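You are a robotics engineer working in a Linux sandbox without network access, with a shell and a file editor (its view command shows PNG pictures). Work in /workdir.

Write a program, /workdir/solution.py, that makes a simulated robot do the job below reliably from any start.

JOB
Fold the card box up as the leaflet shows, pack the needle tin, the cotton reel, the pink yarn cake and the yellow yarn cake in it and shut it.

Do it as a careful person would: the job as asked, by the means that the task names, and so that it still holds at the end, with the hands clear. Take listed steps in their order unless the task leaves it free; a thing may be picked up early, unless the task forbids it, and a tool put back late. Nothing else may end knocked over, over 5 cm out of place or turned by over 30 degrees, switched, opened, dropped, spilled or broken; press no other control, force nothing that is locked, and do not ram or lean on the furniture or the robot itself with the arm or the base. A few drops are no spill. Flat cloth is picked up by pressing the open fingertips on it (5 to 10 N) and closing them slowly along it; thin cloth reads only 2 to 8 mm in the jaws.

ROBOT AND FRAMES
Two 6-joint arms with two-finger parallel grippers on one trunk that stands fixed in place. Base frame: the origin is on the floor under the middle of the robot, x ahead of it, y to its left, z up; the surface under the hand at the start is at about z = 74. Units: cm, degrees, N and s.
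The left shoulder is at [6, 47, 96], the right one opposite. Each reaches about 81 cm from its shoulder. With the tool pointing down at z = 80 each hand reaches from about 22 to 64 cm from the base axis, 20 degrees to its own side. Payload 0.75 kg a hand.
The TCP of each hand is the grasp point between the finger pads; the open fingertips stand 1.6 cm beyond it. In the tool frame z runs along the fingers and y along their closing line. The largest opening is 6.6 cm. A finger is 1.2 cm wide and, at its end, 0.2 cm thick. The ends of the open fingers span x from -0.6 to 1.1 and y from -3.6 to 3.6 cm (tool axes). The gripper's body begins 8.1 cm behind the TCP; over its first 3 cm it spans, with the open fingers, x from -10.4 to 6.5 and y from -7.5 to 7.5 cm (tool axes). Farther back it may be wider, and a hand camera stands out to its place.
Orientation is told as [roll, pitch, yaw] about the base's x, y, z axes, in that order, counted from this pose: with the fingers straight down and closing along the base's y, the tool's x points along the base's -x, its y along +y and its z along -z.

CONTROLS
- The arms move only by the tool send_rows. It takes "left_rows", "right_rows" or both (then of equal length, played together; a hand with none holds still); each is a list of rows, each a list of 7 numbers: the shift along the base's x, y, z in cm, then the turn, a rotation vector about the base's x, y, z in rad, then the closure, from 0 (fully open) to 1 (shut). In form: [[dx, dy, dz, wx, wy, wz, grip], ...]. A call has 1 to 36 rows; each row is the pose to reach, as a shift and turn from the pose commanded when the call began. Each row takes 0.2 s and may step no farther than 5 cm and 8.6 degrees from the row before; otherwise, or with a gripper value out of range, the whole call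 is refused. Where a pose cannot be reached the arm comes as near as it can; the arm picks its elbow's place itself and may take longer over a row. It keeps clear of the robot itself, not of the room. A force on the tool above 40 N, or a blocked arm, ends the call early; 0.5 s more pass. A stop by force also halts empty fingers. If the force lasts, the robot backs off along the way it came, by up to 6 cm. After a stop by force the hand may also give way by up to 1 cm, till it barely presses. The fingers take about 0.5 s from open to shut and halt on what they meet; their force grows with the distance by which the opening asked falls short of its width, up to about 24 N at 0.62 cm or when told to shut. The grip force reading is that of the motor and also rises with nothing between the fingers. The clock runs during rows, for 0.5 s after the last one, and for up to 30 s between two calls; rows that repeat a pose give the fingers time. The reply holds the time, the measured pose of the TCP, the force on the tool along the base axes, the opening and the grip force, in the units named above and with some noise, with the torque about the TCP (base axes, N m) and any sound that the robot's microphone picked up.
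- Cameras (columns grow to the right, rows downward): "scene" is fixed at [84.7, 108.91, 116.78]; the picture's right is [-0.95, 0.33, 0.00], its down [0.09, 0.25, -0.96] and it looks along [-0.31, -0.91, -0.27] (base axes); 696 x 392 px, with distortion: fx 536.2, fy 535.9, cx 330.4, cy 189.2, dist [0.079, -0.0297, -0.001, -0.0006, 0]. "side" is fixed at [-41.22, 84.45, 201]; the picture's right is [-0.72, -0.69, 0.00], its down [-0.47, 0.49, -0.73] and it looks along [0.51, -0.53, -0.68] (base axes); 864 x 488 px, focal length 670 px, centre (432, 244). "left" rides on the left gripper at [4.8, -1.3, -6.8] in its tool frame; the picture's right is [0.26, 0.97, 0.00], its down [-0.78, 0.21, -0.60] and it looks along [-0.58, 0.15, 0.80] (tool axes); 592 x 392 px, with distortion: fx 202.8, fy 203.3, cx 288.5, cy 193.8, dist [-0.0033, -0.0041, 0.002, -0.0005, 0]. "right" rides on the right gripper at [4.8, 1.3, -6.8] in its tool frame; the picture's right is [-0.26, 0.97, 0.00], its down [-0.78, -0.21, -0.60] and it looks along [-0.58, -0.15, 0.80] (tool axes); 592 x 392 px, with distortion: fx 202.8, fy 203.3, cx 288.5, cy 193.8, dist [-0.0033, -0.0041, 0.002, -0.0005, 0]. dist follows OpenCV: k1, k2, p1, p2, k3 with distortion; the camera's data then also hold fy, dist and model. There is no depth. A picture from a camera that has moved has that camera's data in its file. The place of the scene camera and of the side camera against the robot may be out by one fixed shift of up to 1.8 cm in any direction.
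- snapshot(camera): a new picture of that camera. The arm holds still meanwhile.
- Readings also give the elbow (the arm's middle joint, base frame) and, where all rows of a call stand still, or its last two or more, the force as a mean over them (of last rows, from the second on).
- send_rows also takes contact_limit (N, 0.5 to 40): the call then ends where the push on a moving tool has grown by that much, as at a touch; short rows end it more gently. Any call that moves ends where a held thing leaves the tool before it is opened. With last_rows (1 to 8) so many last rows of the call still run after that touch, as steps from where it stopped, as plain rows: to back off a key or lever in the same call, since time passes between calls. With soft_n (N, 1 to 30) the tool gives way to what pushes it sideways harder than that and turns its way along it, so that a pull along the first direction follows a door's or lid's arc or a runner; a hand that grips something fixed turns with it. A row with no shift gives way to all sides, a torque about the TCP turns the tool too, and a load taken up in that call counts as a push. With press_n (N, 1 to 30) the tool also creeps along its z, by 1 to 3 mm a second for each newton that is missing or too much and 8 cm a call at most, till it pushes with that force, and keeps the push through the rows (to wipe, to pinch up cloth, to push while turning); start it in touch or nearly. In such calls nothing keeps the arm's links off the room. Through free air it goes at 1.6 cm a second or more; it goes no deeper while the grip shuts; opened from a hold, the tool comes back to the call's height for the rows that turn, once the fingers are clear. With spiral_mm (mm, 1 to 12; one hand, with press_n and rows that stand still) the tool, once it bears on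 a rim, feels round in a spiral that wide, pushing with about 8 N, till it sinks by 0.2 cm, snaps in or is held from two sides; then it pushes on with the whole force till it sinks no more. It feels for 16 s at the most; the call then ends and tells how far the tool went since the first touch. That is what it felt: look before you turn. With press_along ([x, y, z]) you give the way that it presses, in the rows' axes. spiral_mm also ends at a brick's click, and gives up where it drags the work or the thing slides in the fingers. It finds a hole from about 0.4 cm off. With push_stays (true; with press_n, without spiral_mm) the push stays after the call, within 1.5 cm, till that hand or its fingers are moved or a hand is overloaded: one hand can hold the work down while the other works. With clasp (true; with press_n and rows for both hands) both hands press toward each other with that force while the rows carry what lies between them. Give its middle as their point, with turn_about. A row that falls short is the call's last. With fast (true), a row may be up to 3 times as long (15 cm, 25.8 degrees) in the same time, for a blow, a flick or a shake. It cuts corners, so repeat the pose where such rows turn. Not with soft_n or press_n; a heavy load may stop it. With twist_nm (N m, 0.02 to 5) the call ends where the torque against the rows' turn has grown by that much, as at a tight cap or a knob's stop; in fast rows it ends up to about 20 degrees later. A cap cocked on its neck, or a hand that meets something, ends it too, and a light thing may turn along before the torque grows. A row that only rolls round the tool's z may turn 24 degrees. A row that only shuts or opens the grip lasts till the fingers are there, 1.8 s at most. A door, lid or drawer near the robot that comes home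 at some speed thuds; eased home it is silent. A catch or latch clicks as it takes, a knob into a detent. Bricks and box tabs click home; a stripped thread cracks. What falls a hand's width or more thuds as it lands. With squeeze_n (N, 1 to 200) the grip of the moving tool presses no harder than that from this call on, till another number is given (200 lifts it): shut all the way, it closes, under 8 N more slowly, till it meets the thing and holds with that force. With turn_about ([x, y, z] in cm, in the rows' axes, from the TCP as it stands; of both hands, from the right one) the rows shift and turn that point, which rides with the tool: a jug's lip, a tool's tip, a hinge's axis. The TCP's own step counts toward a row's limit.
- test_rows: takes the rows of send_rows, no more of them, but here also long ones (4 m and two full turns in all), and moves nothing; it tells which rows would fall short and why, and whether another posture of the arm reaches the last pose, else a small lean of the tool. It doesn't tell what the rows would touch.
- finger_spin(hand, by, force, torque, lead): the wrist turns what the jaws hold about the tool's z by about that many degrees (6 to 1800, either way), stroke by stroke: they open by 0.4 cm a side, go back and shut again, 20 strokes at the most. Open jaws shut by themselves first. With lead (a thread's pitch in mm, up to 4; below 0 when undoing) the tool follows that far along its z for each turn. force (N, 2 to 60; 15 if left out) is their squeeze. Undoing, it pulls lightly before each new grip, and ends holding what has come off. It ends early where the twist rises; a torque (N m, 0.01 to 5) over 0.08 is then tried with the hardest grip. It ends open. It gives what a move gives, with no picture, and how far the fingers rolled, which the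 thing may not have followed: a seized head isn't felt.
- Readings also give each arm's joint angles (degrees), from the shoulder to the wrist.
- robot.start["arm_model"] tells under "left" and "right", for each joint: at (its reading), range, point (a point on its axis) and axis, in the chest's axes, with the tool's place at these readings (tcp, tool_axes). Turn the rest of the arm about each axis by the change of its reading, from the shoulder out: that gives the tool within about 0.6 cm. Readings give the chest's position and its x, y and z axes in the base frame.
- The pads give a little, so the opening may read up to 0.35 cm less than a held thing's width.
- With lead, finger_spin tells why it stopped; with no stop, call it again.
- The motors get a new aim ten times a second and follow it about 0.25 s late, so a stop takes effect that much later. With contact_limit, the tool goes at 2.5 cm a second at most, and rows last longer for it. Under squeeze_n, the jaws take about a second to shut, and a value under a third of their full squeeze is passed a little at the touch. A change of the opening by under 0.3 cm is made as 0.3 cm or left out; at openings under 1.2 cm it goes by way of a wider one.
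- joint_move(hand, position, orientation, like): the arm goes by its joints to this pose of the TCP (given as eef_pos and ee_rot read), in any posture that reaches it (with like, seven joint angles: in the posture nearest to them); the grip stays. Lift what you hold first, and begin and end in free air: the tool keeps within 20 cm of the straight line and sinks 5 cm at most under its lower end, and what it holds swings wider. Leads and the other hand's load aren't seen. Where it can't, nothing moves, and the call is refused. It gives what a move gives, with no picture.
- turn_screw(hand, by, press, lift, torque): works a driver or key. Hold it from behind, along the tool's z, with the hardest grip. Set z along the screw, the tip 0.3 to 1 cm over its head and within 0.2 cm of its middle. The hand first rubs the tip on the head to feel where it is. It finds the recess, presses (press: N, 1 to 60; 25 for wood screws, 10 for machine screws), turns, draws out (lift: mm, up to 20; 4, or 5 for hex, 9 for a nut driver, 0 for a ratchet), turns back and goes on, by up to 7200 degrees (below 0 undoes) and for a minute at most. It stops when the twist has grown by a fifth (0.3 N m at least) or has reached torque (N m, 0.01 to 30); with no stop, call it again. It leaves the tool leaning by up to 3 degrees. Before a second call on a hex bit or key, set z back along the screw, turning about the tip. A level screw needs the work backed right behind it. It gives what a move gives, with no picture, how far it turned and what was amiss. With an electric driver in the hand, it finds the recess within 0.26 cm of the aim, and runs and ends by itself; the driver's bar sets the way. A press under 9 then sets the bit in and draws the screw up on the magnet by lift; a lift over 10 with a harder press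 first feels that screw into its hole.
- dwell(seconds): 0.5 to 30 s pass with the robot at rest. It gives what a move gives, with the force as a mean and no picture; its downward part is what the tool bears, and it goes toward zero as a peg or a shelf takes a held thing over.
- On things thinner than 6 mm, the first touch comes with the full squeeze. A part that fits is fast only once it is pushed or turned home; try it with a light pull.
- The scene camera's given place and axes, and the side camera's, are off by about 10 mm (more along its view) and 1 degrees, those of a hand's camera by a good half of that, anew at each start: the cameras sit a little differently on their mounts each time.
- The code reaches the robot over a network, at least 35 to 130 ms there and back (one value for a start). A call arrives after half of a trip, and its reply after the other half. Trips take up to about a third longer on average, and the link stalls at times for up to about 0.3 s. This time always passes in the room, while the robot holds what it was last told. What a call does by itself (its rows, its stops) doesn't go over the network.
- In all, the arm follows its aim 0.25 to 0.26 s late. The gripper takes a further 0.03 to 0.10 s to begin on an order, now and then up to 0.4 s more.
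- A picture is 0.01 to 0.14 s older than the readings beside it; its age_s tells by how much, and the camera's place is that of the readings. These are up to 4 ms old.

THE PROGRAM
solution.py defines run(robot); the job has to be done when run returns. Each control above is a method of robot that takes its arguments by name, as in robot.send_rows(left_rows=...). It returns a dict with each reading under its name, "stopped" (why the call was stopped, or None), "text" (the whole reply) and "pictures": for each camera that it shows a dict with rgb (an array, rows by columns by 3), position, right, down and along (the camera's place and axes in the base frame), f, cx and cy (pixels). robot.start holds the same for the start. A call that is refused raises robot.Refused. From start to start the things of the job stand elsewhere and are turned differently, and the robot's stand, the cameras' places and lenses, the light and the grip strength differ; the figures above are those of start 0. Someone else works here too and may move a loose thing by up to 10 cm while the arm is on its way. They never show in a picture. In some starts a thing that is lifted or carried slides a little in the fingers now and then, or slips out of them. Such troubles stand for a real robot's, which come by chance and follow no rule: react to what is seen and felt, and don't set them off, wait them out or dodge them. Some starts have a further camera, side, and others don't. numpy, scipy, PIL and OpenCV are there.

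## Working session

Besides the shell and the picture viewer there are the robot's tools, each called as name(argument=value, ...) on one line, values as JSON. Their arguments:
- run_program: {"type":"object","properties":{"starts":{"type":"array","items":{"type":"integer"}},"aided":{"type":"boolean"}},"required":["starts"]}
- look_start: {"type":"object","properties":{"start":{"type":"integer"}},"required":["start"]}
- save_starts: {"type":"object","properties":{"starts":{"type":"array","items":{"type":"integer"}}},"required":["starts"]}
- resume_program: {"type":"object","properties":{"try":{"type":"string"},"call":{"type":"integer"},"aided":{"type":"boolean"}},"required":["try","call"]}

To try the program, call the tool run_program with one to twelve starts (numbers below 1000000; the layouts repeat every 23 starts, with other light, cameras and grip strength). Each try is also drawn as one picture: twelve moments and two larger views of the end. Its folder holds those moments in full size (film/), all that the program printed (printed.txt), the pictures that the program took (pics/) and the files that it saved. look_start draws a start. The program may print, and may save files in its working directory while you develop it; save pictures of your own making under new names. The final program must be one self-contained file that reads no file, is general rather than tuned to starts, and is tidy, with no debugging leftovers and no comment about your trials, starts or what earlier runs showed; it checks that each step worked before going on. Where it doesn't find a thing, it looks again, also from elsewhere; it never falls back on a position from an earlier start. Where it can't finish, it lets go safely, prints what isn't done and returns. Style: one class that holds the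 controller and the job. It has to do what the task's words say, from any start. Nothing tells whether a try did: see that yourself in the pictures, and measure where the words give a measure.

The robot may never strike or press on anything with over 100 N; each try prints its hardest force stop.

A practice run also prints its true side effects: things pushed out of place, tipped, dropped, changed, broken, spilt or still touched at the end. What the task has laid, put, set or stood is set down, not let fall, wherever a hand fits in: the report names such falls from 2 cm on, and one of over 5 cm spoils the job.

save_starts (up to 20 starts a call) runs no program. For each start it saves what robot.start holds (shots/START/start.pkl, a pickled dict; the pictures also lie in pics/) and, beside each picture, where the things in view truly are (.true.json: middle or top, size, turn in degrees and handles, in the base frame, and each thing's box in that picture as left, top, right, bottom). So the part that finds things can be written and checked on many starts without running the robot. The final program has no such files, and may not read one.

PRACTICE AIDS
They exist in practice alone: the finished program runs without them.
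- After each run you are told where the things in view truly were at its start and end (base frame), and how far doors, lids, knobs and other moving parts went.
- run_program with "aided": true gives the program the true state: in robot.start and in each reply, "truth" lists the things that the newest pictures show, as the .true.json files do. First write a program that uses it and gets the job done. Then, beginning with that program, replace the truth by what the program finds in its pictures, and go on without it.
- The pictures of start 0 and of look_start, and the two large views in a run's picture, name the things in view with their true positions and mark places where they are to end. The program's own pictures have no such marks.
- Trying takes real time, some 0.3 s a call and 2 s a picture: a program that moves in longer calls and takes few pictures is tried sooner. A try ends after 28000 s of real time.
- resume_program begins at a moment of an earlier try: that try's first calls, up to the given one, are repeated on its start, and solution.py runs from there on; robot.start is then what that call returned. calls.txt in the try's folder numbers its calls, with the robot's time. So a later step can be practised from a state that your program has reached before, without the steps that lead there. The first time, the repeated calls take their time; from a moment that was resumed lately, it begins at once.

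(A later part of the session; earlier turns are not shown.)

run_program(starts=[100,101,102,103,104,105,106,107,108,109,110,111])

```text
start 100: the program ran to its end; ended at 1049 s after 519 calls; force stops 0; side effects: none; picture: runs/095_start100/film.png
truly, at the start (base frame, cm): card box middle [37.1, -7.4, 74.1], turned 3.0 degrees; needle tin middle [38.4, -37.9, 74.9], turned -144.0 degrees; card box inside top [37.1, -7.2, 74.3], turned 3.0 degrees; cotton reel middle [26.9, -43.0, 75.1], turned -108.0 degrees; pink yarn cake middle [34.9, 33.6, 75.2], turned -70.0 degrees; yellow yarn cake middle [40.0, 47.9, 75.2], turned 56.0 degrees; card box left front ear middle [26.9, -19.2, 74.1], turned to -0.0 degrees (shut 90.0, open 0.0); card box front wall middle [37.7, -18.7, 74.1], turned to -0.0 degrees (shut 90.0, open 0.0); card box left side middle [26.3, -8.0, 74.1], turned to -0.0 degrees (shut 90.0, open 0.0); card box wall top middle [37.9, -21.7, 74.1], turned to -0.0 degrees (shut 90.0, open 0.0); card box left lid wing middle [26.2, 14.5, 74.1], turned to 0.0 degrees (shut 90.0, open 0.0); card box left back ear middle [25.7, 3.3, 74.1], turned to 0.0 degrees (shut 90.0, open 0.0); card box inner wall middle [38.0, -24.6, 74.1], turned to -0.0 degrees (shut 90.0, open 0.0); card box lid middle [36.0, 14.7, 74.1], turned to 0.0 degrees (shut 90.0, open 0.0); card box back wall middle [36.5, 3.9, 74.1], turned to -0.0 degrees (shut 90.0, open 0.0); card box right front ear middle [48.5, -18.1, 74.1], turned to -0.0 degrees (shut 90.0, open 0.0)
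truly, at the end (base frame, cm): card box middle [39.2, -0.1, 74.1], turned 0.0 degrees; needle tin middle [37.0, -3.6, 75.2], turned -179.0 degrees; cotton reel middle [43.7, -3.1, 75.4], turned -119.0 degrees; pink yarn cake middle [36.3, 2.6, 75.5], turned -58.0 degrees; yellow yarn cake middle [42.8, 2.5, 75.5], turned 56.0 degrees; card box wall top middle [39.2, -8.5, 79.5], turned to 84.7 degrees (shut 90.0, open 0.0); card box front wall middle [39.2, -8.8, 76.8], turned to 89.5 degrees (shut 90.0, open 0.0); card box inner wall middle [39.2, -8.1, 76.9], turned to 94.5 degrees (shut 90.0, open 0.0); card box lid flap middle [39.2, -7.6, 77.2], turned to 87.3 degrees (shut 90.0, open 0.0); card box left front ear middle [34.0, -8.5, 76.8], turned to 89.6 degrees (shut 90.0, open 0.0); card box lid middle [39.2, 0.6, 79.4], turned to 92.5 degrees (shut 90.0, open 0.0); card box back wall middle [39.1, 8.7, 76.8], turned to 87.6 degrees (shut 90.0, open 0.0); card box right back ear middle [44.3, 8.3, 76.8], turned to 89.6 degrees (shut 90.0, open 0.0); card box left back ear middle [33.9, 8.2, 76.8], turned to 89.6 degrees (shut 90.0, open 0.0); card box right lid wing middle [46.6, 0.3, 77.4], turned to 96.1 degrees (shut 90.0, open 0.0); card box right side middle [47.3, 0.0, 76.8], turned to 90.9 degrees (shut 90.0, open 0.0)
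truly, parts that move: card box left front ear turns from 90 (shut) to 0 (open) degrees: -0 at the start, -56.8 to 156.2 on the way, 89.6 at the end; card box front wall turns from 90 (shut) to 0 (open) degrees: -0 at the start, -0.1 to 90.5 on the way, 89.5 at the end; card box left side turns from 90 (shut) to 0 (open) degrees: -0 at the start, -0 to 154.4 on the way, 90 at the end; card box wall top turns from 90 (shut) to 0 (open) degrees: -0 at the start, -0.1 to 97.8 on the way, 84.7 at the end; card box left lid wing turns from 90 (shut) to 0 (open) degrees: 0 at the start, 0 to 160.1 on the way, 94.7 at the end; card box left back ear turns from 90 (shut) to 0 (open) degrees: 0 at the start, -56.8 to 155.9 on the way, 89.6 at the end; card box inner wall turns from 90 (shut) to 0 (open) degrees: -0 at the start, -0 to 110.1 on the way, 94.5 at the end; card box lid turns from 90 (shut) to 0 (open) degrees: 0 at the start, -1.5 to 92.5 on the way, 92.5 at the end
The box is folded, packed and shut.

start 101: the program ran to its end; ended at 1031 s after 496 calls; force stops 1, the hardest at 40 N; side effects: none; picture: runs/095_start101/film.png
truly, at the start (base frame, cm): card box middle [34.3, -6.3, 74.1], turned -36.0 degrees; needle tin middle [36.0, -35.1, 74.9], turned 119.0 degrees; card box inside top [34.4, -6.1, 74.3], turned -36.0 degrees; cotton reel middle [58.5, -22.2, 75.1], turned -101.0 degrees; pink yarn cake middle [42.9, 34.2, 75.2], turned 32.0 degrees; yellow yarn cake middle [42.4, 55.5, 75.2], turned -6.0 degrees; card box front wall middle [27.6, -15.4, 74.1], turned to -0.0 degrees (shut 90.0, open 0.0); card box wall top middle [25.8, -17.8, 74.1], turned to -0.0 degrees (shut 90.0, open 0.0); card box right front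 ear middle [36.4, -21.7, 74.1], turned to -0.0 degrees (shut 90.0, open 0.0); card box right side middle [43.0, -12.6, 74.1], turned to -0.0 degrees (shut 90.0, open 0.0); card box inner wall middle [24.1, -20.2, 74.1], turned to 0.0 degrees (shut 90.0, open 0.0); card box left front ear middle [18.9, -9.0, 74.1], turned to -0.0 degrees (shut 90.0, open 0.0); card box left side middle [25.5, 0.1, 74.1], turned to -0.0 degrees (shut 90.0, open 0.0); card box left back ear middle [32.2, 9.2, 74.1], turned to 0.0 degrees (shut 90.0, open 0.0); card box back wall middle [40.9, 2.9, 74.1], turned to -0.0 degrees (shut 90.0, open 0.0); card box left lid wing middle [39.6, 17.6, 74.1], turned to 0.0 degrees (shut 90.0, open 0.0)
truly, at the end (base frame, cm): card box middle [39.6, -0.3, 74.1], turned 0.0 degrees; needle tin middle [37.2, -3.9, 75.2], turned -178.0 degrees; card box inside top [39.6, -0.2, 74.3], turned 0.0 degrees; cotton reel middle [42.7, -3.6, 75.4], turned -143.0 degrees; pink yarn cake middle [36.7, 2.5, 75.5], turned 39.0 degrees; yellow yarn cake middle [43.1, 2.6, 75.5], turned 25.0 degrees; card box wall top middle [39.6, -8.7, 79.5], turned to 86.4 degrees (shut 90.0, open 0.0); card box front wall middle [39.6, -9.0, 76.8], turned to 89.5 degrees (shut 90.0, open 0.0); card box lid flap middle [39.6, -7.9, 77.3], turned to 87.4 degrees (shut 90.0, open 0.0); card box inner wall middle [39.6, -8.3, 76.9], turned to 92.8 degrees (shut 90.0, open 0.0); card box right front ear middle [44.9, -8.7, 76.8], turned to 89.6 degrees (shut 90.0, open 0.0); card box left front ear middle [34.4, -8.7, 76.8], turned to 89.6 degrees (shut 90.0, open 0.0); card box lid middle [39.6, 0.4, 79.4], turned to 92.3 degrees (shut 90.0, open 0.0); card box back wall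 middle [39.7, 8.4, 76.8], turned to 87.6 degrees (shut 90.0, open 0.0); card box left back ear middle [34.4, 8.0, 76.8], turned to 89.5 degrees (shut 90.0, open 0.0); card box right back ear middle [44.9, 8.0, 76.8], turned to 89.5 degrees (shut 90.0, open 0.0)
truly, parts that move: card box front wall turns from 90 (shut) to 0 (open) degrees: -0 at the start, -0.1 to 90.5 on the way, 89.5 at the end; card box wall top turns from 90 (shut) to 0 (open) degrees: -0 at the start, -0.1 to 97 on the way, 86.4 at the end; card box right front ear turns from 90 (shut) to 0 (open) degrees: -0 at the start, -50.9 to 156.3 on the way, 89.6 at the end; card box right side turns from 90 (shut) to 0 (open) degrees: -0 at the start, -0 to 153.6 on the way, 89.8 at the end; card box inner wall turns from 90 (shut) to 0 (open) degrees: 0 at the start, 0 to 109.9 on the way, 92.8 at the end; card box left front ear turns from 90 (shut) to 0 (open) degrees: -0 at the start, -62.3 to 155.9 on the way, 89.6 at the end; card box left side turns from 90 (shut) to 0 (open) degrees: -0 at the start, -0 to 155.9 on the way, 89.9 at the end; card box left back ear turns from 90 (shut) to 0 (open) degrees: 0 at the start, -62.3 to 155.9 on the way, 89.5 at the end
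The box is folded, packed and shut.

start 102: the program ran to its end; ended at 1133 s after 542 calls; force stops 0; side effects: none; picture: runs/095_start102/film.png
truly, at the start (base frame, cm): card box middle [39.5, -4.7, 74.1], turned 26.0 degrees; needle tin middle [34.4, -43.9, 74.9], turned -5.0 degrees; card box inside top [39.5, -4.6, 74.3], turned 26.0 degrees; cotton reel middle [30.7, -26.4, 75.1], turned 158.0 degrees; pink yarn cake middle [32.2, 38.4, 75.2], turned 127.0 degrees; yellow yarn cake middle [48.1, 39.0, 75.2], turned -121.0 degrees; card box lid middle [29.8, 15.2, 74.1], turned to 0.0 degrees (shut 90.0, open 0.0); card box left side middle [29.8, -9.5, 74.1], turned to -0.0 degrees (shut 90.0, open 0.0); card box right lid wing middle [38.5, 19.8, 74.1], turned to 0.0 degrees (shut 90.0, open 0.0); card box back wall middle [34.6, 5.5, 74.1], turned to -0.0 degrees (shut 90.0, open 0.0); card box left lid wing middle [20.9, 11.2, 74.1], turned to 0.0 degrees (shut 90.0, open 0.0); card box lid flap middle [25.3, 24.5, 74.1], turned to 0.0 degrees (shut 90.0, open 0.0); card box right back ear middle [44.3, 10.1, 74.1], turned to 0.0 degrees (shut 90.0, open 0.0); card box left back ear middle [24.9, 0.7, 74.1], turned to 0.0 degrees (shut 90.0, open 0.0); card box left front ear middle [34.8, -19.6, 74.1], turned to -0.0 degrees (shut 90.0, open 0.0); card box front wall middle [44.5, -14.9, 74.1], turned to -0.0 degrees (shut 90.0, open 0.0)
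truly, at the end (base frame, cm): card box middle [39.5, -0.1, 74.1], turned 1.0 degrees; needle tin middle [37.2, -3.5, 75.2], turned 2.0 degrees; cotton reel middle [43.6, -3.2, 75.4], turned 138.0 degrees; pink yarn cake middle [36.5, 2.6, 75.5], turned 145.0 degrees; yellow yarn cake middle [43.0, 2.9, 75.5], turned -109.0 degrees; card box wall top middle [39.8, -8.5, 79.5], turned to 85.3 degrees (shut 90.0, open 0.0); card box front wall middle [39.8, -8.8, 76.8], turned to 89.5 degrees (shut 90.0, open 0.0); card box inner wall middle [39.7, -8.1, 76.9], turned to 93.9 degrees (shut 90.0, open 0.0); card box lid flap middle [39.7, -7.6, 77.1], turned to 87.1 degrees (shut 90.0, open 0.0); card box left front ear middle [34.5, -8.6, 76.8], turned to 89.6 degrees (shut 90.0, open 0.0); card box right front ear middle [44.9, -8.3, 76.8], turned to 89.6 degrees (shut 90.0, open 0.0); card box lid middle [39.5, 0.6, 79.4], turned to 92.7 degrees (shut 90.0, open 0.0); card box back wall middle [39.3, 8.7, 76.8], turned to 87.7 degrees (shut 90.0, open 0.0); card box left back ear middle [34.1, 8.1, 76.8], turned to 89.7 degrees (shut 90.0, open 0.0); card box left lid wing middle [32.1, 0.1, 77.3], turned to 96.3 degrees (shut 90.0, open 0.0); card box right lid wing middle [47.0, 0.5, 77.3], turned to 95.8 degrees (shut 90.0, open 0.0)
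truly, parts that move: card box lid turns from 90 (shut) to 0 (open) degrees: 0 at the start, -1.5 to 92.7 on the way, 92.7 at the end; card box left side turns from 90 (shut) to 0 (open) degrees: -0 at the start, -0 to 153.2 on the way, 90.1 at the end; card box right lid wing turns from 90 (shut) to 0 (open) degrees: 0 at the start, 0 to 161.9 on the way, 95.8 at the end; card box back wall turns from 90 (shut) to 0 (open) degrees: -0 at the start, -1.4 to 90.5 on the way, 87.7 at the end; card box left lid wing turns from 90 (shut) to 0 (open) degrees: 0 at the start, 0 to 162.2 on the way, 96.3 at the end; card box lid flap turns from 90 (shut) to 0 (open) degrees: 0 at the start, 0 to 129.1 on the way, 87.1 at the end; card box right back ear turns from 90 (shut) to 0 (open) degrees: 0 at the start, -50.7 to 154.9 on the way, 89.8 at the end; card box left back ear turns from 90 (shut) to 0 (open) degrees: 0 at the start, -53.3 to 156.4 on the way, 89.7 at the end
The box is folded, packed and shut.

start 103: the program ran to its end; ended at 1060 s after 510 calls; force stops 0; side effects: none; picture: runs/095_start103/film.png
truly, at the start (base frame, cm): card box middle [34.2, 4.4, 74.1], turned 11.0 degrees; needle tin middle [35.8, -35.1, 74.9], turned -16.0 degrees; card box inside top [34.2, 4.6, 74.3], turned 11.0 degrees; cotton reel middle [36.9, -21.2, 75.1], turned -39.0 degrees; pink yarn cake middle [28.7, 49.5, 75.2], turned 146.0 degrees; yellow yarn cake middle [47.9, 32.3, 75.2], turned 23.0 degrees; card box inner wall middle [37.6, -12.5, 74.1], turned to -0.0 degrees (shut 90.0, open 0.0); card box wall top middle [37.0, -9.6, 74.1], turned to -0.0 degrees (shut 90.0, open 0.0); card box front wall middle [36.4, -6.7, 74.1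], turned to -0.0 degrees (shut 90.0, open 0.0); card box left front ear middle [25.8, -8.7, 74.1], turned to -0.0 degrees (shut 90.0, open 0.0); card box right lid wing middle [39.4, 28.4, 74.1], turned to 0.0 degrees (shut 90.0, open 0.0); card box right front ear middle [47.0, -4.5, 74.1], turned to -0.0 degrees (shut 90.0, open 0.0); card box left side middle [23.6, 2.3, 74.1], turned to -0.0 degrees (shut 90.0, open 0.0); card box lid middle [29.9, 26.1, 74.1], turned to 0.0 degrees (shut 90.0, open 0.0); card box right back ear middle [42.6, 17.6, 74.1], turned to 0.0 degrees (shut 90.0, open 0.0); card box lid flap middle [27.9, 36.3, 74.1], turned to 0.0 degrees (shut 90.0, open 0.0)
truly, at the end (base frame, cm): card box middle [39.5, -0.7, 74.1], turned 0.0 degrees; needle tin middle [37.4, -4.3, 75.2], turned 0.0 degrees; card box inside top [39.5, -0.6, 74.3], turned 0.0 degrees; cotton reel middle [43.7, -3.7, 75.4], turned -26.0 degrees; pink yarn cake middle [36.9, 2.1, 75.5], turned 141.0 degrees; yellow yarn cake middle [43.1, 1.8, 75.5], turned 28.0 degrees; card box wall top middle [39.5, -9.1, 79.5], turned to 84.5 degrees (shut 90.0, open 0.0); card box front wall middle [39.5, -9.4, 76.8], turned to 89.5 degrees (shut 90.0, open 0.0); card box inner wall middle [39.5, -8.7, 76.9], turned to 94.7 degrees (shut 90.0, open 0.0); card box lid flap middle [39.5, -8.3, 77.1], turned to 86.8 degrees (shut 90.0, open 0.0); card box right front ear middle [44.7, -9.1, 76.8], turned to 89.6 degrees (shut 90.0, open 0.0); card box left front ear middle [34.3, -9.1, 76.8], turned to 89.6 degrees (shut 90.0, open 0.0); card box lid middle [39.5, 0.0, 79.4], turned to 92.9 degrees (shut 90.0, open 0.0); card box back wall middle [39.6, 8.0, 76.8], turned to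 87.7 degrees (shut 90.0, open 0.0); card box right back ear middle [44.8, 7.6, 76.8], turned to 89.5 degrees (shut 90.0, open 0.0); card box left back ear middle [34.4, 7.6, 76.8], turned to 89.7 degrees (shut 90.0, open 0.0)
truly, parts that move: card box inner wall turns from 90 (shut) to 0 (open) degrees: -0 at the start, -0 to 109.9 on the way, 94.7 at the end; card box wall top turns from 90 (shut) to 0 (open) degrees: -0 at the start, -0 to 97.7 on the way, 84.5 at the end; card box front wall turns from 90 (shut) to 0 (open) degrees: -0 at the start, -0.1 to 90.5 on the way, 89.5 at the end; card box left front ear turns from 90 (shut) to 0 (open) degrees: -0 at the start, -65.3 to 155.7 on the way, 89.6 at the end; card box right lid wing turns from 90 (shut) to 0 (open) degrees: 0 at the start, 0 to 162.5 on the way, 96.3 at the end; card box right front ear turns from 90 (shut) to 0 (open) degrees: -0 at the start, -30.5 to 155.8 on the way, 89.6 at the end; card box left side turns from 90 (shut) to 0 (open) degrees: -0 at the start, -0 to 156.9 on the way, 90.3 at the end; card box lid turns from 90 (shut) to 0 (open) degrees: 0 at the start, -1.5 to 92.9 on the way, 92.9 at the end
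The box is folded, packed and shut.

start 104: the program ran to its end; ended at 1037 s after 493 calls; force stops 0; side effects: none; picture: runs/095_start104/film.png
truly, at the start (base frame, cm): card box middle [41.5, -0.7, 74.1], turned 23.0 degrees; needle tin middle [42.6, -35.3, 74.9], turned 62.0 degrees; card box inside top [41.4, -0.6, 74.3], turned 23.0 degrees; cotton reel middle [50.9, -46.1, 75.1], turned -140.0 degrees; pink yarn cake middle [48.8, 33.5, 75.2], turned 65.0 degrees; yellow yarn cake middle [65.1, 24.0, 75.2], turned 110.0 degrees; card box back wall middle [37.0, 9.7, 74.1], turned to -0.0 degrees (shut 90.0, open 0.0); card box left front ear middle [36.0, -15.4, 74.1], turned to -0.0 degrees (shut 90.0, open 0.0); card box left back ear middle [27.1, 5.3, 74.1], turned to 0.0 degrees (shut 90.0, open 0.0); card box wall top middle [47.2, -13.9, 74.1], turned to -0.0 degrees (shut 90.0, open 0.0); card box lid middle [32.7, 19.6, 74.1], turned to -0.0 degrees (shut 90.0, open 0.0); card box inner wall middle [48.3, -16.6, 74.1], turned to -0.0 degrees (shut 90.0, open 0.0); card box front wall middle [46.0, -11.1, 74.1], turned to -0.0 degrees (shut 90.0, open 0.0); card box left side middle [31.5, -5.0, 74.1], turned to -0.0 degrees (shut 90.0, open 0.0); card box left lid wing middle [23.6, 16.0, 74.1], turned to 0.0 degrees (shut 90.0, open 0.0); card box right back ear middle [46.9, 13.9, 74.1], turned to 0.0 degrees (shut 90.0, open 0.0)
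truly, at the end (base frame, cm): card box middle [40.0, -0.8, 74.1], turned -1.0 degrees; needle tin middle [37.5, -4.6, 75.2], turned 0.0 degrees; cotton reel middle [44.5, -3.8, 75.4], turned -142.0 degrees; pink yarn cake middle [37.3, 1.7, 75.5], turned 72.0 degrees; yellow yarn cake middle [42.6, 1.5, 75.5], turned 129.0 degrees; card box wall top middle [39.9, -9.1, 79.5], turned to 87.5 degrees (shut 90.0, open 0.0); card box front wall middle [39.9, -9.5, 76.8], turned to 89.5 degrees (shut 90.0, open 0.0); card box inner wall middle [39.9, -8.8, 76.9], turned to 91.7 degrees (shut 90.0, open 0.0); card box lid flap middle [39.9, -8.3, 77.2], turned to 87.1 degrees (shut 90.0, open 0.0); card box right front ear middle [45.2, -9.2, 76.8], turned to 89.6 degrees (shut 90.0, open 0.0); card box left front ear middle [34.7, -9.1, 76.8], turned to 89.6 degrees (shut 90.0, open 0.0); card box back wall middle [40.1, 8.0, 76.8], turned to 87.7 degrees (shut 90.0, open 0.0); card box lid middle [40.0, -0.1, 79.4], turned to 92.6 degrees (shut 90.0, open 0.0); card box left back ear middle [34.9, 7.6, 76.8], turned to 89.7 degrees (shut 90.0, open 0.0); card box right lid wing middle [47.5, -0.5, 77.4], turned to 96.3 degrees (shut 90.0, open 0.0); card box left lid wing middle [32.4, -0.3, 77.3], turned to 92.9 degrees (shut 90.0, open 0.0)
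truly, parts that move: card box back wall turns from 90 (shut) to 0 (open) degrees: -0 at the start, -0.5 to 90.5 on the way, 87.7 at the end; card box left front ear turns from 90 (shut) to 0 (open) degrees: -0 at the start, -48.5 to 156.1 on the way, 89.6 at the end; card box left back ear turns from 90 (shut) to 0 (open) degrees: 0 at the start, -48.4 to 155.9 on the way, 89.7 at the end; card box wall top turns from 90 (shut) to 0 (open) degrees: -0 at the start, -0 to 97.4 on the way, 87.5 at the end; card box lid turns from 90 (shut) to 0 (open) degrees: -0 at the start, -1.6 to 92.6 on the way, 92.6 at the end; card box inner wall turns from 90 (shut) to 0 (open) degrees: -0 at the start, -0 to 109.4 on the way, 91.7 at the end; card box front wall turns from 90 (shut) to 0 (open) degrees: -0 at the start, -0.1 to 90.5 on the way, 89.5 at the end; card box left side turns from 90 (shut) to 0 (open) degrees: -0 at the start, -0 to 151.9 on the way, 89.9 at the end
The box is folded, packed and shut.

start 105: the program ran to its end; ended at 1066 s after 503 calls; force stops 0; side effects: none; picture: runs/095_start105/film.png
truly, at the start (base frame, cm): card box middle [48.0, -6.8, 74.1], turned 9.0 degrees; needle tin middle [54.8, -49.4, 74.9], turned -87.0 degrees; card box inside top [48.0, -6.6, 74.3], turned 9.0 degrees; cotton reel middle [45.8, -49.7, 75.1], turned -146.0 degrees; pink yarn cake middle [52.1, 33.3, 75.2], turned -133.0 degrees; yellow yarn cake middle [40.9, 45.8, 75.2], turned 18.0 degrees; card box left back ear middle [35.6, 2.7, 74.1], turned to 0.0 degrees (shut 90.0, open 0.0); card box left lid wing middle [35.0, 14.0, 74.1], turned to 0.0 degrees (shut 90.0, open 0.0); card box back wall middle [46.3, 4.4,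 74.1], turned to -0.0 degrees (shut 90.0, open 0.0); card box lid middle [44.7, 15.1, 74.1], turned to 0.0 degrees (shut 90.0, open 0.0); card box left side middle [37.3, -8.4, 74.1], turned to -0.0 degrees (shut 90.0, open 0.0); card box lid flap middle [43.2, 25.3, 74.1], turned to 0.0 degrees (shut 90.0, open 0.0); card box left front ear middle [39.0, -19.5, 74.1], turned to -0.0 degrees (shut 90.0, open 0.0); card box right lid wing middle [54.3, 16.9, 74.1], turned to 0.0 degrees (shut 90.0, open 0.0); card box right back ear middle [57.0, 5.9, 74.1], turned to 0.0 degrees (shut 90.0, open 0.0); card box inner wall middle [50.6, -23.9, 74.1], turned to -0.0 degrees (shut 90.0, open 0.0)
truly, at the end (base frame, cm): card box middle [39.9, -0.8, 74.1], turned 0.0 degrees; needle tin middle [37.2, -4.4, 75.2], turned 180.0 degrees; card box inside top [40.0, -0.6, 74.3], turned 0.0 degrees; cotton reel middle [44.3, -3.7, 75.4], turned -143.0 degrees; pink yarn cake middle [37.3, 2.2, 75.5], turned -124.0 degrees; yellow yarn cake middle [43.5, 2.0, 75.5], turned 19.0 degrees; card box wall top middle [39.9, -9.1, 79.5], turned to 86.0 degrees (shut 90.0, open 0.0); card box front wall middle [39.9, -9.5, 76.8], turned to 89.5 degrees (shut 90.0, open 0.0); card box inner wall middle [39.9, -8.8, 76.9], turned to 93.2 degrees (shut 90.0, open 0.0); card box lid flap middle [39.9, -8.3, 77.1], turned to 87.0 degrees (shut 90.0, open 0.0); card box left front ear middle [34.7, -9.1, 76.8], turned to 89.6 degrees (shut 90.0, open 0.0); card box right front ear middle [45.2, -9.2, 76.8], turned to 89.6 degrees (shut 90.0, open 0.0); card box lid middle [40.0, -0.1, 79.4], turned to 92.8 degrees (shut 90.0, open 0.0); card box back wall middle [40.0, 8.0, 76.8], turned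 to 87.7 degrees (shut 90.0, open 0.0); card box left back ear middle [34.8, 7.5, 76.8], turned to 89.8 degrees (shut 90.0, open 0.0); card box right back ear middle [45.2, 7.5, 76.8], turned to 89.7 degrees (shut 90.0, open 0.0)
truly, parts that move: card box left back ear turns from 90 (shut) to 0 (open) degrees: 0 at the start, -55.2 to 155.9 on the way, 89.8 at the end; card box left lid wing turns from 90 (shut) to 0 (open) degrees: 0 at the start, 0 to 159.4 on the way, 94.3 at the end; card box back wall turns from 90 (shut) to 0 (open) degrees: -0 at the start, -0.5 to 90.5 on the way, 87.7 at the end; card box lid turns from 90 (shut) to 0 (open) degrees: 0 at the start, -1.7 to 92.8 on the way, 92.8 at the end; card box left side turns from 90 (shut) to 0 (open) degrees: -0 at the start, -0 to 153.8 on the way, 90.2 at the end; card box lid flap turns from 90 (shut) to 0 (open) degrees: 0 at the start, 0 to 128.7 on the way, 87 at the end; card box left front ear turns from 90 (shut) to 0 (open) degrees: -0 at the start, -55.2 to 156.9 on the way, 89.6 at the end; card box right lid wing turns from 90 (shut) to 0 (open) degrees: 0 at the start, 0 to 163 on the way, 95.1 at the end
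The box is folded, packed and shut.

start 106: the program ran to its end; ended at 1070 s after 520 calls; force stops 0; side effects: none; picture: runs/095_start106/film.png
truly, at the start (base frame, cm): card box middle [42.7, -5.1, 74.1], turned 28.0 degrees; needle tin middle [58.9, -45.1, 74.9], turned -73.0 degrees; card box inside top [42.6, -5.0, 74.3], turned 28.0 degrees; cotton reel middle [48.8, -44.0, 75.1], turned 59.0 degrees; pink yarn cake middle [37.9, 32.8, 75.2], turned 105.0 degrees; yellow yarn cake middle [50.4, 27.4, 75.2], turned 143.0 degrees; card box left front ear middle [38.5, -20.2, 74.1], turned to -0.0 degrees (shut 90.0, open 0.0); card box lid middle [32.1, 14.3, 74.1], turned to -0.0 degrees (shut 90.0, open 0.0); card box back wall middle [37.3, 4.8, 74.1], turned to -0.0 degrees (shut 90.0, open 0.0); card box inner wall middle [50.9, -20.3, 74.1], turned to -0.0 degrees (shut 90.0, open 0.0); card box left lid wing middle [23.4, 10.0, 74.1], turned to 0.0 degrees (shut 90.0, open 0.0); card box wall top middle [49.5, -17.7, 74.1], turned to -0.0 degrees (shut 90.0, open 0.0); card box right lid wing middle [40.5, 19.3, 74.1], turned to 0.0 degrees (shut 90.0, open 0.0); card box front wall middle [48.1, -15.1, 74.1], turned to -0.0 degrees (shut 90.0, open 0.0); card box left back ear middle [27.8, -0.4, 74.1], turned to 0.0 degrees (shut 90.0, open 0.0); card box lid flap middle [27.2, 23.4, 74.1], turned to 0.0 degrees (shut 90.0, open 0.0)
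truly, at the end (base frame, cm): card box middle [39.6, 0.2, 74.1], turned 0.0 degrees; needle tin middle [37.1, -3.2, 75.2], turned 1.0 degrees; card box inside top [39.6, 0.4, 74.3], turned 0.0 degrees; cotton reel middle [44.0, -2.9, 75.4], turned 56.0 degrees; pink yarn cake middle [36.7, 3.0, 75.5], turned 114.0 degrees; yellow yarn cake middle [43.3, 2.9, 75.5], turned 148.0 degrees; card box wall top middle [39.7, -8.1, 79.5], turned to 83.1 degrees (shut 90.0, open 0.0); card box front wall middle [39.7, -8.4, 76.8], turned to 89.5 degrees (shut 90.0, open 0.0); card box inner wall middle [39.7, -7.7, 76.9], turned to 96.1 degrees (shut 90.0, open 0.0); card box lid flap middle [39.7, -7.3, 77.2], turned to 87.3 degrees (shut 90.0, open 0.0); card box right front ear middle [44.9, -8.1, 76.8], turned to 89.6 degrees (shut 90.0, open 0.0); card box left front ear middle [34.5, -8.1, 76.8], turned to 89.6 degrees (shut 90.0, open 0.0); card box lid middle [39.6, 0.9, 79.4], turned to 92.4 degrees (shut 90.0, open 0.0); card box back wall middle [39.6, 9.0, 76.8], turned to 87.6 degrees (shut 90.0, open 0.0); card box right back ear middle [44.8, 8.6, 76.8], turned to 89.5 degrees (shut 90.0, open 0.0); card box left back ear middle [34.4, 8.5, 76.8], turned to 89.7 degrees (shut 90.0, open 0.0)
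truly, parts that move: card box left front ear turns from 90 (shut) to 0 (open) degrees: -0 at the start, -61.9 to 155.7 on the way, 89.6 at the end; card box lid turns from 90 (shut) to 0 (open) degrees: -0 at the start, -1.5 to 92.4 on the way, 92.4 at the end; card box back wall turns from 90 (shut) to 0 (open) degrees: -0 at the start, -0.5 to 90.5 on the way, 87.6 at the end; card box inner wall turns from 90 (shut) to 0 (open) degrees: -0 at the start, -0 to 109.4 on the way, 96.1 at the end; card box left lid wing turns from 90 (shut) to 0 (open) degrees: 0 at the start, 0 to 158.1 on the way, 93.5 at the end; card box wall top turns from 90 (shut) to 0 (open) degrees: -0 at the start, -0 to 98.2 on the way, 83.1 at the end; card box right lid wing turns from 90 (shut) to 0 (open) degrees: 0 at the start, 0 to 164.9 on the way, 97.6 at the end; card box front wall turns from 90 (shut) to 0 (open) degrees: -0 at the start, -0.1 to 90.5 on the way, 89.5 at the end
The box is folded, packed and shut.

start 107: the program ran to its end; ended at 1006 s after 489 calls; force stops 0; side effects: none; picture: runs/095_start107/film.png
truly, at the start (base frame, cm): card box middle [42.5, -13.3, 74.1], turned 9.0 degrees; needle tin middle [45.7, -49.3, 74.9], turned -98.0 degrees; card box inside top [42.5, -13.1, 74.3], turned 9.0 degrees; cotton reel middle [59.7, -27.3, 75.1], turned -81.0 degrees; pink yarn cake middle [36.2, 38.3, 75.2], turned -116.0 degrees; yellow yarn cake middle [59.0, 33.3, 75.2], turned 8.0 degrees; card box left lid wing middle [29.3, 7.4, 74.1], turned to 0.0 degrees (shut 90.0, open 0.0); card box lid middle [39.0, 8.6, 74.1], turned to 0.0 degrees (shut 90.0, open 0.0); card box lid flap middle [37.4, 18.8, 74.1], turned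 to 0.0 degrees (shut 90.0, open 0.0); card box left side middle [31.8, -15.0, 74.1], turned to 0.0 degrees (shut 90.0, open 0.0); card box back wall middle [40.7, -2.1, 74.1], turned to -0.0 degrees (shut 90.0, open 0.0); card box left back ear middle [30.1, -3.9, 74.1], turned to 0.0 degrees (shut 90.0, open 0.0); card box right lid wing middle [48.6, 10.4, 74.1], turned to 0.0 degrees (shut 90.0, open 0.0); card box left front ear middle [33.6, -26.1, 74.1], turned to -0.0 degrees (shut 90.0, open 0.0); card box front wall middle [44.3, -24.5, 74.1], turned to -0.0 degrees (shut 90.0, open 0.0); card box right back ear middle [51.4, -0.5, 74.1], turned to 0.0 degrees (shut 90.0, open 0.0)
truly, at the end (base frame, cm): card box middle [39.4, -0.7, 74.1], turned -1.0 degrees; needle tin middle [36.8, -4.2, 75.2], turned 179.0 degrees; card box inside top [39.4, -0.5, 74.3], turned -1.0 degrees; cotton reel middle [43.5, -3.9, 75.4], turned -73.0 degrees; pink yarn cake middle [36.7, 2.2, 75.5], turned -101.0 degrees; yellow yarn cake middle [42.8, 1.8, 75.5], turned 126.0 degrees; card box wall top middle [39.2, -9.0, 79.5], turned to 85.1 degrees (shut 90.0, open 0.0); card box front wall middle [39.2, -9.4, 76.8], turned to 89.5 degrees (shut 90.0, open 0.0); card box lid flap middle [39.2, -8.2, 77.3], turned to 87.4 degrees (shut 90.0, open 0.0); card box inner wall middle [39.2, -8.6, 76.9], turned to 94.1 degrees (shut 90.0, open 0.0); card box left front ear middle [34.0, -8.9, 76.8], turned to 89.6 degrees (shut 90.0, open 0.0); card box right front ear middle [44.4, -9.1, 76.8], turned to 89.6 degrees (shut 90.0, open 0.0); card box lid middle [39.4, 0.0, 79.5], turned to 92.3 degrees (shut 90.0, open 0.0); card box back wall middle [39.6, 8.1, 76.8], turned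 to 87.6 degrees (shut 90.0, open 0.0); card box right back ear middle [44.8, 7.6, 76.8], turned to 89.5 degrees (shut 90.0, open 0.0); card box left back ear middle [34.3, 7.8, 76.8], turned to 89.5 degrees (shut 90.0, open 0.0)
truly, parts that move: card box left lid wing turns from 90 (shut) to 0 (open) degrees: 0 at the start, 0 to 163.4 on the way, 97 at the end; card box lid turns from 90 (shut) to 0 (open) degrees: 0 at the start, -1.5 to 92.3 on the way, 92.3 at the end; card box lid flap turns from 90 (shut) to 0 (open) degrees: 0 at the start, 0 to 129.2 on the way, 87.4 at the end; card box left side turns from 90 (shut) to 0 (open) degrees: 0 at the start, 0 to 156.4 on the way, 90 at the end; card box back wall turns from 90 (shut) to 0 (open) degrees: -0 at the start, -0.7 to 90.5 on the way, 87.6 at the end; card box left back ear turns from 90 (shut) to 0 (open) degrees: 0 at the start, -64 to 156.9 on the way, 89.5 at the end; card box right lid wing turns from 90 (shut) to 0 (open) degrees: 0 at the start, 0 to 162.2 on the way, 96 at the end; card box left front ear turns from 90 (shut) to 0 (open) degrees: -0 at the start, -64 to 155.8 on the way, 89.6 at the end
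The box is folded, packed and shut.

start 108: the program ran to its end; ended at 1040 s after 505 calls; force stops 0; side effects: none; picture: runs/095_start108/film.png
truly, at the start (base frame, cm): card box middle [34.5, -7.6, 74.1], turned 6.0 degrees; needle tin middle [30.8, -47.4, 74.9], turned -91.0 degrees; card box inside top [34.4, -7.5, 74.3], turned 6.0 degrees; cotton reel middle [52.3, -47.3, 75.1], turned 37.0 degrees; pink yarn cake middle [37.8, 38.3, 75.2], turned -174.0 degrees; yellow yarn cake middle [56.1, 28.6, 75.2], turned 143.0 degrees; card box back wall middle [33.3, 3.6, 74.1], turned to -0.0 degrees (shut 90.0, open 0.0); card box left back ear middle [22.6, 2.5, 74.1], turned to 0.0 degrees (shut 90.0, open 0.0); card box lid middle [32.2, 14.4, 74.1], turned to 0.0 degrees (shut 90.0, open 0.0); card box left lid wing middle [22.5, 13.7, 74.1], turned to 0.0 degrees (shut 90.0, open 0.0); card box inner wall middle [36.2, -24.8, 74.1], turned to -0.0 degrees (shut 90.0, open 0.0); card box wall top middle [35.9, -21.9, 74.1], turned to -0.0 degrees (shut 90.0, open 0.0); card box right back ear middle [44.1, 4.6, 74.1], turned to 0.0 degrees (shut 90.0, open 0.0); card box right lid wing middle [41.9, 15.7, 74.1], turned to 0.0 degrees (shut 90.0, open 0.0); card box left side middle [23.7, -8.7, 74.1], turned to -0.0 degrees (shut 90.0, open 0.0); card box right front ear middle [46.3, -17.8, 74.1], turned to -0.0 degrees (shut 90.0, open 0.0)
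truly, at the end (base frame, cm): card box middle [39.7, -1.0, 74.1], turned -1.0 degrees; needle tin middle [36.9, -4.5, 75.2], turned -1.0 degrees; card box inside top [39.7, -0.8, 74.3], turned -1.0 degrees; cotton reel middle [43.8, -4.0, 75.4], turned 32.0 degrees; pink yarn cake middle [36.7, 2.0, 75.5], turned -161.0 degrees; yellow yarn cake middle [43.3, 1.6, 75.5], turned 147.0 degrees; card box wall top middle [39.6, -9.3, 79.5], turned to 86.0 degrees (shut 90.0, open 0.0); card box front wall middle [39.5, -9.7, 76.8], turned to 89.5 degrees (shut 90.0, open 0.0); card box inner wall middle [39.6, -8.9, 76.9], turned to 93.2 degrees (shut 90.0, open 0.0); card box lid flap middle [39.6, -8.5, 77.1], turned to 87.0 degrees (shut 90.0, open 0.0); card box left front ear middle [34.3, -9.2, 76.8], turned to 89.6 degrees (shut 90.0, open 0.0); card box right front ear middle [44.7, -9.4, 76.7], turned to 89.6 degrees (shut 90.0, open 0.0); card box lid middle [39.7, -0.3, 79.4], turned to 92.7 degrees (shut 90.0, open 0.0); card box back wall middle [39.9, 7.8, 76.8], turned to 87.7 degrees (shut 90.0, open 0.0); card box left back ear middle [34.6, 7.5, 76.8], turned to 89.6 degrees (shut 90.0, open 0.0); card box right back ear middle [45.0, 7.3, 76.7], turned to 89.8 degrees (shut 90.0, open 0.0)
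truly, parts that move: card box back wall turns from 90 (shut) to 0 (open) degrees: -0 at the start, -0.6 to 90.5 on the way, 87.7 at the end; card box left back ear turns from 90 (shut) to 0 (open) degrees: 0 at the start, -58.8 to 155.5 on the way, 89.6 at the end; card box lid turns from 90 (shut) to 0 (open) degrees: 0 at the start, -1.6 to 92.7 on the way, 92.7 at the end; card box left lid wing turns from 90 (shut) to 0 (open) degrees: 0 at the start, 0 to 160.7 on the way, 95 at the end; card box inner wall turns from 90 (shut) to 0 (open) degrees: -0 at the start, -0 to 109.7 on the way, 93.2 at the end; card box wall top turns from 90 (shut) to 0 (open) degrees: -0 at the start, -0 to 97.8 on the way, 86 at the end; card box right back ear turns from 90 (shut) to 0 (open) degrees: 0 at the start, -53 to 156.2 on the way, 89.8 at the end; card box right lid wing turns from 90 (shut) to 0 (open) degrees: 0 at the start, 0 to 160 on the way, 94.7 at the end
The box is folded, packed and shut.

start 109: the program ran to its end; ended at 1019 s after 494 calls; force stops 0; side effects: none; picture: runs/095_start109/film.png
truly, at the start (base frame, cm): card box middle [42.6, -10.6, 74.1], turned 5.0 degrees; needle tin middle [46.7, -40.2, 74.9], turned 160.0 degrees; card box inside top [42.6, -10.4, 74.3], turned 5.0 degrees; cotton reel middle [73.4, -42.8, 75.1], turned 125.0 degrees; pink yarn cake middle [68.1, 30.2, 75.2], turned 175.0 degrees; yellow yarn cake middle [52.5, 33.1, 75.2], turned 77.0 degrees; card box lid middle [40.7, 11.4, 74.1], turned to 0.0 degrees (shut 90.0, open 0.0); card box lid flap middle [39.8, 21.7, 74.1], turned to 0.0 degrees (shut 90.0, open 0.0); card box left lid wing middle [31.0, 10.9, 74.1], turned to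 0.0 degrees (shut 90.0, open 0.0); card box right lid wing middle [50.4, 12.6, 74.1], turned to 0.0 degrees (shut 90.0, open 0.0); card box back wall middle [41.7, 0.7, 74.1], turned to -0.0 degrees (shut 90.0, open 0.0); card box left back ear middle [30.9, -0.3, 74.1], turned to 0.0 degrees (shut 90.0, open 0.0); card box right back ear middle [52.4, 1.6, 74.1], turned to 0.0 degrees (shut 90.0, open 0.0); card box left front ear middle [32.9, -22.7, 74.1], turned to -0.0 degrees (shut 90.0, open 0.0); card box front wall middle [43.6, -21.9, 74.1], turned to -0.0 degrees (shut 90.0, open 0.0); card box wall top middle [43.9, -24.9, 74.1], turned to -0.0 degrees (shut 90.0, open 0.0)
truly, at the end (base frame, cm): card box middle [39.6, -0.3, 74.1], turned -1.0 degrees; needle tin middle [37.3, -3.8, 75.2], turned 180.0 degrees; card box inside top [39.6, -0.2, 74.3], turned -1.0 degrees; cotton reel middle [43.2, -3.4, 75.4], turned 122.0 degrees; pink yarn cake middle [36.0, 2.4, 75.5], turned -170.0 degrees; yellow yarn cake middle [43.1, 2.3, 75.5], turned 82.0 degrees; card box wall top middle [39.5, -8.7, 79.5], turned to 86.4 degrees (shut 90.0, open 0.0); card box front wall middle [39.5, -9.0, 76.8], turned to 89.5 degrees (shut 90.0, open 0.0); card box lid flap middle [39.5, -7.9, 77.2], turned to 87.4 degrees (shut 90.0, open 0.0); card box inner wall middle [39.5, -8.3, 76.9], turned to 92.8 degrees (shut 90.0, open 0.0); card box left front ear middle [34.3, -8.6, 76.8], turned to 89.6 degrees (shut 90.0, open 0.0); card box right front ear middle [44.7, -8.7, 76.8], turned to 89.6 degrees (shut 90.0, open 0.0); card box lid middle [39.6, 0.4, 79.4], turned to 92.3 degrees (shut 90.0, open 0.0); card box back wall middle [39.7, 8.4, 76.8], turned to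 87.7 degrees (shut 90.0, open 0.0); card box left back ear middle [34.5, 8.0, 76.8], turned to 89.9 degrees (shut 90.0, open 0.0); card box right back ear middle [44.9, 7.9, 76.8], turned to 89.7 degrees (shut 90.0, open 0.0)
truly, parts that move: card box lid turns from 90 (shut) to 0 (open) degrees: 0 at the start, -1.5 to 92.3 on the way, 92.3 at the end; card box lid flap turns from 90 (shut) to 0 (open) degrees: 0 at the start, 0 to 132.8 on the way, 87.4 at the end; card box left lid wing turns from 90 (shut) to 0 (open) degrees: 0 at the start, 0 to 161 on the way, 95.2 at the end; card box right lid wing turns from 90 (shut) to 0 (open) degrees: 0 at the start, 0 to 164.8 on the way, 96.5 at the end; card box back wall turns from 90 (shut) to 0 (open) degrees: -0 at the start, -0.8 to 90.5 on the way, 87.7 at the end; card box left back ear turns from 90 (shut) to 0 (open) degrees: 0 at the start, -64.7 to 155.8 on the way, 89.9 at the end; card box right back ear turns from 90 (shut) to 0 (open) degrees: 0 at the start, -37.5 to 155.5 on the way, 89.7 at the end; card box left front ear turns from 90 (shut) to 0 (open) degrees: -0 at the start, -64.7 to 155.6 on the way, 89.6 at the end
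The box is folded, packed and shut.

start 110: the program ran to its end; ended at 1369 s after 632 calls; force stops 0; side effects: none; picture: runs/095_start110/film.png
truly, at the start (base frame, cm): card box middle [34.1, -6.0, 74.1], turned 7.0 degrees; needle tin middle [43.1, -38.1, 74.9], turned -24.0 degrees; card box inside top [34.0, -5.9, 74.3], turned 7.0 degrees; cotton reel middle [57.8, -33.6, 75.1], turned -144.0 degrees; pink yarn cake middle [53.7, 36.9, 75.2], turned -73.0 degrees; yellow yarn cake middle [28.3, 36.7, 75.2], turned 173.0 degrees; card box right lid wing middle [41.2, 17.4, 74.1], turned to 0.0 degrees (shut 90.0, open 0.0); card box lid middle [31.5, 16.0, 74.1], turned to 0.0 degrees (shut 90.0, open 0.0); card box right back ear middle [43.5, 6.4, 74.1], turned to 0.0 degrees (shut 90.0, open 0.0); card box back wall middle [32.8, 5.2, 74.1], turned to -0.0 degrees (shut 90.0, open 0.0); card box lid flap middle [30.4, 26.2, 74.1], turned to 0.0 degrees (shut 90.0, open 0.0); card box left lid wing middle [21.8, 15.2, 74.1], turned to 0.0 degrees (shut 90.0, open 0.0); card box front wall middle [35.3, -17.3, 74.1], turned to -0.0 degrees (shut 90.0, open 0.0); card box wall top middle [35.7, -20.2, 74.1], turned to -0.0 degrees (shut 90.0, open 0.0); card box left front ear middle [24.6, -18.4, 74.1], turned to -0.0 degrees (shut 90.0, open 0.0); card box inner wall middle [36.0, -23.2, 74.1], turned to -0.0 degrees (shut 90.0, open 0.0)
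truly, at the end (base frame, cm): card box middle [40.6, -0.5, 74.1], turned 1.0 degrees; needle tin middle [38.2, -5.0, 75.2], turned 1.0 degrees; card box inside top [40.6, -0.3, 74.3], turned 1.0 degrees; cotton reel middle [45.0, -4.7, 75.4], turned -142.0 degrees; pink yarn cake middle [36.8, 1.8, 75.5], turned -71.0 degrees; yellow yarn cake middle [44.4, 2.0, 75.5], turned -176.0 degrees; card box wall top middle [40.7, -8.9, 79.5], turned to 85.1 degrees (shut 90.0, open 0.0); card box front wall middle [40.7, -9.2, 76.8], turned to 89.5 degrees (shut 90.0, open 0.0); card box inner wall middle [40.7, -8.5, 76.9], turned to 94.1 degrees (shut 90.0, open 0.0); card box left front ear middle [35.5, -8.9, 76.8], turned to 89.6 degrees (shut 90.0, open 0.0); card box lid flap middle [40.5, 6.7, 96.1], turned to -3.5 degrees (shut 90.0, open 0.0); card box left lid wing middle [32.7, 7.2, 85.9], turned to 88.2 degrees (shut 90.0, open 0.0); card box left side middle [32.4, -0.6, 76.8], turned to 89.7 degrees (shut 90.0, open 0.0); card box right lid wing middle [48.0, 7.4, 85.9], turned to 94.6 degrees (shut 90.0, open 0.0); card box right side middle [48.7, -0.4, 76.8], turned to 90.3 degrees (shut 90.0, open 0.0); card box lid middle [40.5, 9.4, 86.1], turned to 55.6 degrees (shut 90.0, open 0.0)
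truly, parts that move: card box right lid wing turns from 90 (shut) to 0 (open) degrees: 0 at the start, 0 to 160.9 on the way, 94.6 at the end; card box lid turns from 90 (shut) to 0 (open) degrees: 0 at the start, -1.5 to 92.9 on the way, 55.6 at the end; card box right back ear turns from 90 (shut) to 0 (open) degrees: 0 at the start, -52.9 to 155.3 on the way, 89.5 at the end; card box back wall turns from 90 (shut) to 0 (open) degrees: -0 at the start, -0.5 to 90.6 on the way, 86.9 at the end; card box lid flap turns from 90 (shut) to 0 (open) degrees: 0 at the start, -40.1 to 129.3 on the way, -3.5 at the end; card box left lid wing turns from 90 (shut) to 0 (open) degrees: 0 at the start, 0 to 157.3 on the way, 88.2 at the end; card box front wall turns from 90 (shut) to 0 (open) degrees: -0 at the start, -0.1 to 90.5 on the way, 89.5 at the end; card box wall top turns from 90 (shut) to 0 (open) degrees: -0 at the start, -0 to 97.6 on the way, 85.1 at the end
Not done, as it did not work in several tries: shut the lid

start 111: the program ran to its end; ended at 1114 s after 530 calls; force stops 0; side effects: none; picture: runs/095_start111/film.png
truly, at the start (base frame, cm): card box middle [47.6, -6.5, 74.1], turned 23.0 degrees; needle tin middle [35.8, -37.3, 74.9], turned 43.0 degrees; card box inside top [47.5, -6.3, 74.3], turned 23.0 degrees; cotton reel middle [44.4, -54.8, 75.1], turned -119.0 degrees; pink yarn cake middle [35.6, 34.2, 75.2], turned -163.0 degrees; yellow yarn cake middle [43.5, 31.2, 75.2], turned -83.0 degrees; card box left lid wing middle [29.9, 10.4, 74.1], turned to 0.0 degrees (shut 90.0, open 0.0); card box left front ear middle [42.0, -21.0, 74.1], turned to -0.0 degrees (shut 90.0, open 0.0); card box lid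 middle [39.0, 13.9, 74.1], turned to 0.0 degrees (shut 90.0, open 0.0); card box left back ear middle [33.3, -0.3, 74.1], turned to 0.0 degrees (shut 90.0, open 0.0); card box back wall middle [43.2, 4.0, 74.1], turned to -0.0 degrees (shut 90.0, open 0.0); card box inner wall middle [54.3, -22.4, 74.1], turned to -0.0 degrees (shut 90.0, open 0.0); card box wall top middle [53.2, -19.7, 74.1], turned to -0.0 degrees (shut 90.0, open 0.0); card box lid flap middle [35.0, 23.4, 74.1], turned to 0.0 degrees (shut 90.0, open 0.0); card box front wall middle [52.0, -16.9, 74.1], turned to -0.0 degrees (shut 90.0, open 0.0); card box right lid wing middle [47.9, 18.0, 74.1], turned to 0.0 degrees (shut 90.0, open 0.0)
truly, at the end (base frame, cm): card box middle [39.2, -0.9, 74.1], turned -1.0 degrees; needle tin middle [36.7, -4.4, 75.2], turned -1.0 degrees; card box inside top [39.2, -0.7, 74.3], turned -1.0 degrees; cotton reel middle [43.3, -4.0, 75.4], turned -153.0 degrees; pink yarn cake middle [36.5, 1.7, 75.5], turned -154.0 degrees; yellow yarn cake middle [43.1, 1.5, 75.5], turned -80.0 degrees; card box wall top middle [39.1, -9.2, 79.5], turned to 85.6 degrees (shut 90.0, open 0.0); card box front wall middle [39.0, -9.6, 76.8], turned to 89.5 degrees (shut 90.0, open 0.0); card box inner wall middle [39.1, -8.9, 76.9], turned to 93.6 degrees (shut 90.0, open 0.0); card box lid flap middle [39.1, -8.4, 77.2], turned to 87.4 degrees (shut 90.0, open 0.0); card box left front ear middle [33.8, -9.1, 76.8], turned to 89.6 degrees (shut 90.0, open 0.0); card box lid middle [39.2, -0.2, 79.4], turned to 92.4 degrees (shut 90.0, open 0.0); card box back wall middle [39.3, 7.9, 76.8], turned to 87.7 degrees (shut 90.0, open 0.0); card box right back ear middle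 [44.6, 7.3, 76.8], turned to 89.8 degrees (shut 90.0, open 0.0); card box left back ear middle [34.1, 7.5, 76.8], turned to 89.9 degrees (shut 90.0, open 0.0); card box right lid wing middle [46.7, -0.7, 77.4], turned to 96.0 degrees (shut 90.0, open 0.0)
truly, parts that move: card box left lid wing turns from 90 (shut) to 0 (open) degrees: 0 at the start, 0 to 160.5 on the way, 95 at the end; card box left front ear turns from 90 (shut) to 0 (open) degrees: -0 at the start, -58.9 to 155.6 on the way, 89.6 at the end; card box lid turns from 90 (shut) to 0 (open) degrees: 0 at the start, -1.5 to 92.4 on the way, 92.4 at the end; card box left back ear turns from 90 (shut) to 0 (open) degrees: 0 at the start, -58.9 to 155.6 on the way, 89.9 at the end; card box back wall turns from 90 (shut) to 0 (open) degrees: -0 at the start, -0.4 to 90.5 on the way, 87.7 at the end; card box inner wall turns from 90 (shut) to 0 (open) degrees: -0 at the start, -0 to 109.6 on the way, 93.6 at the end; card box wall top turns from 90 (shut) to 0 (open) degrees: -0 at the start, -0 to 98.1 on the way, 85.6 at the end; card box lid flap turns from 90 (shut) to 0 (open) degrees: 0 at the start, 0 to 131.7 on the way, 87.4 at the end
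The box is folded, packed and shut.
```

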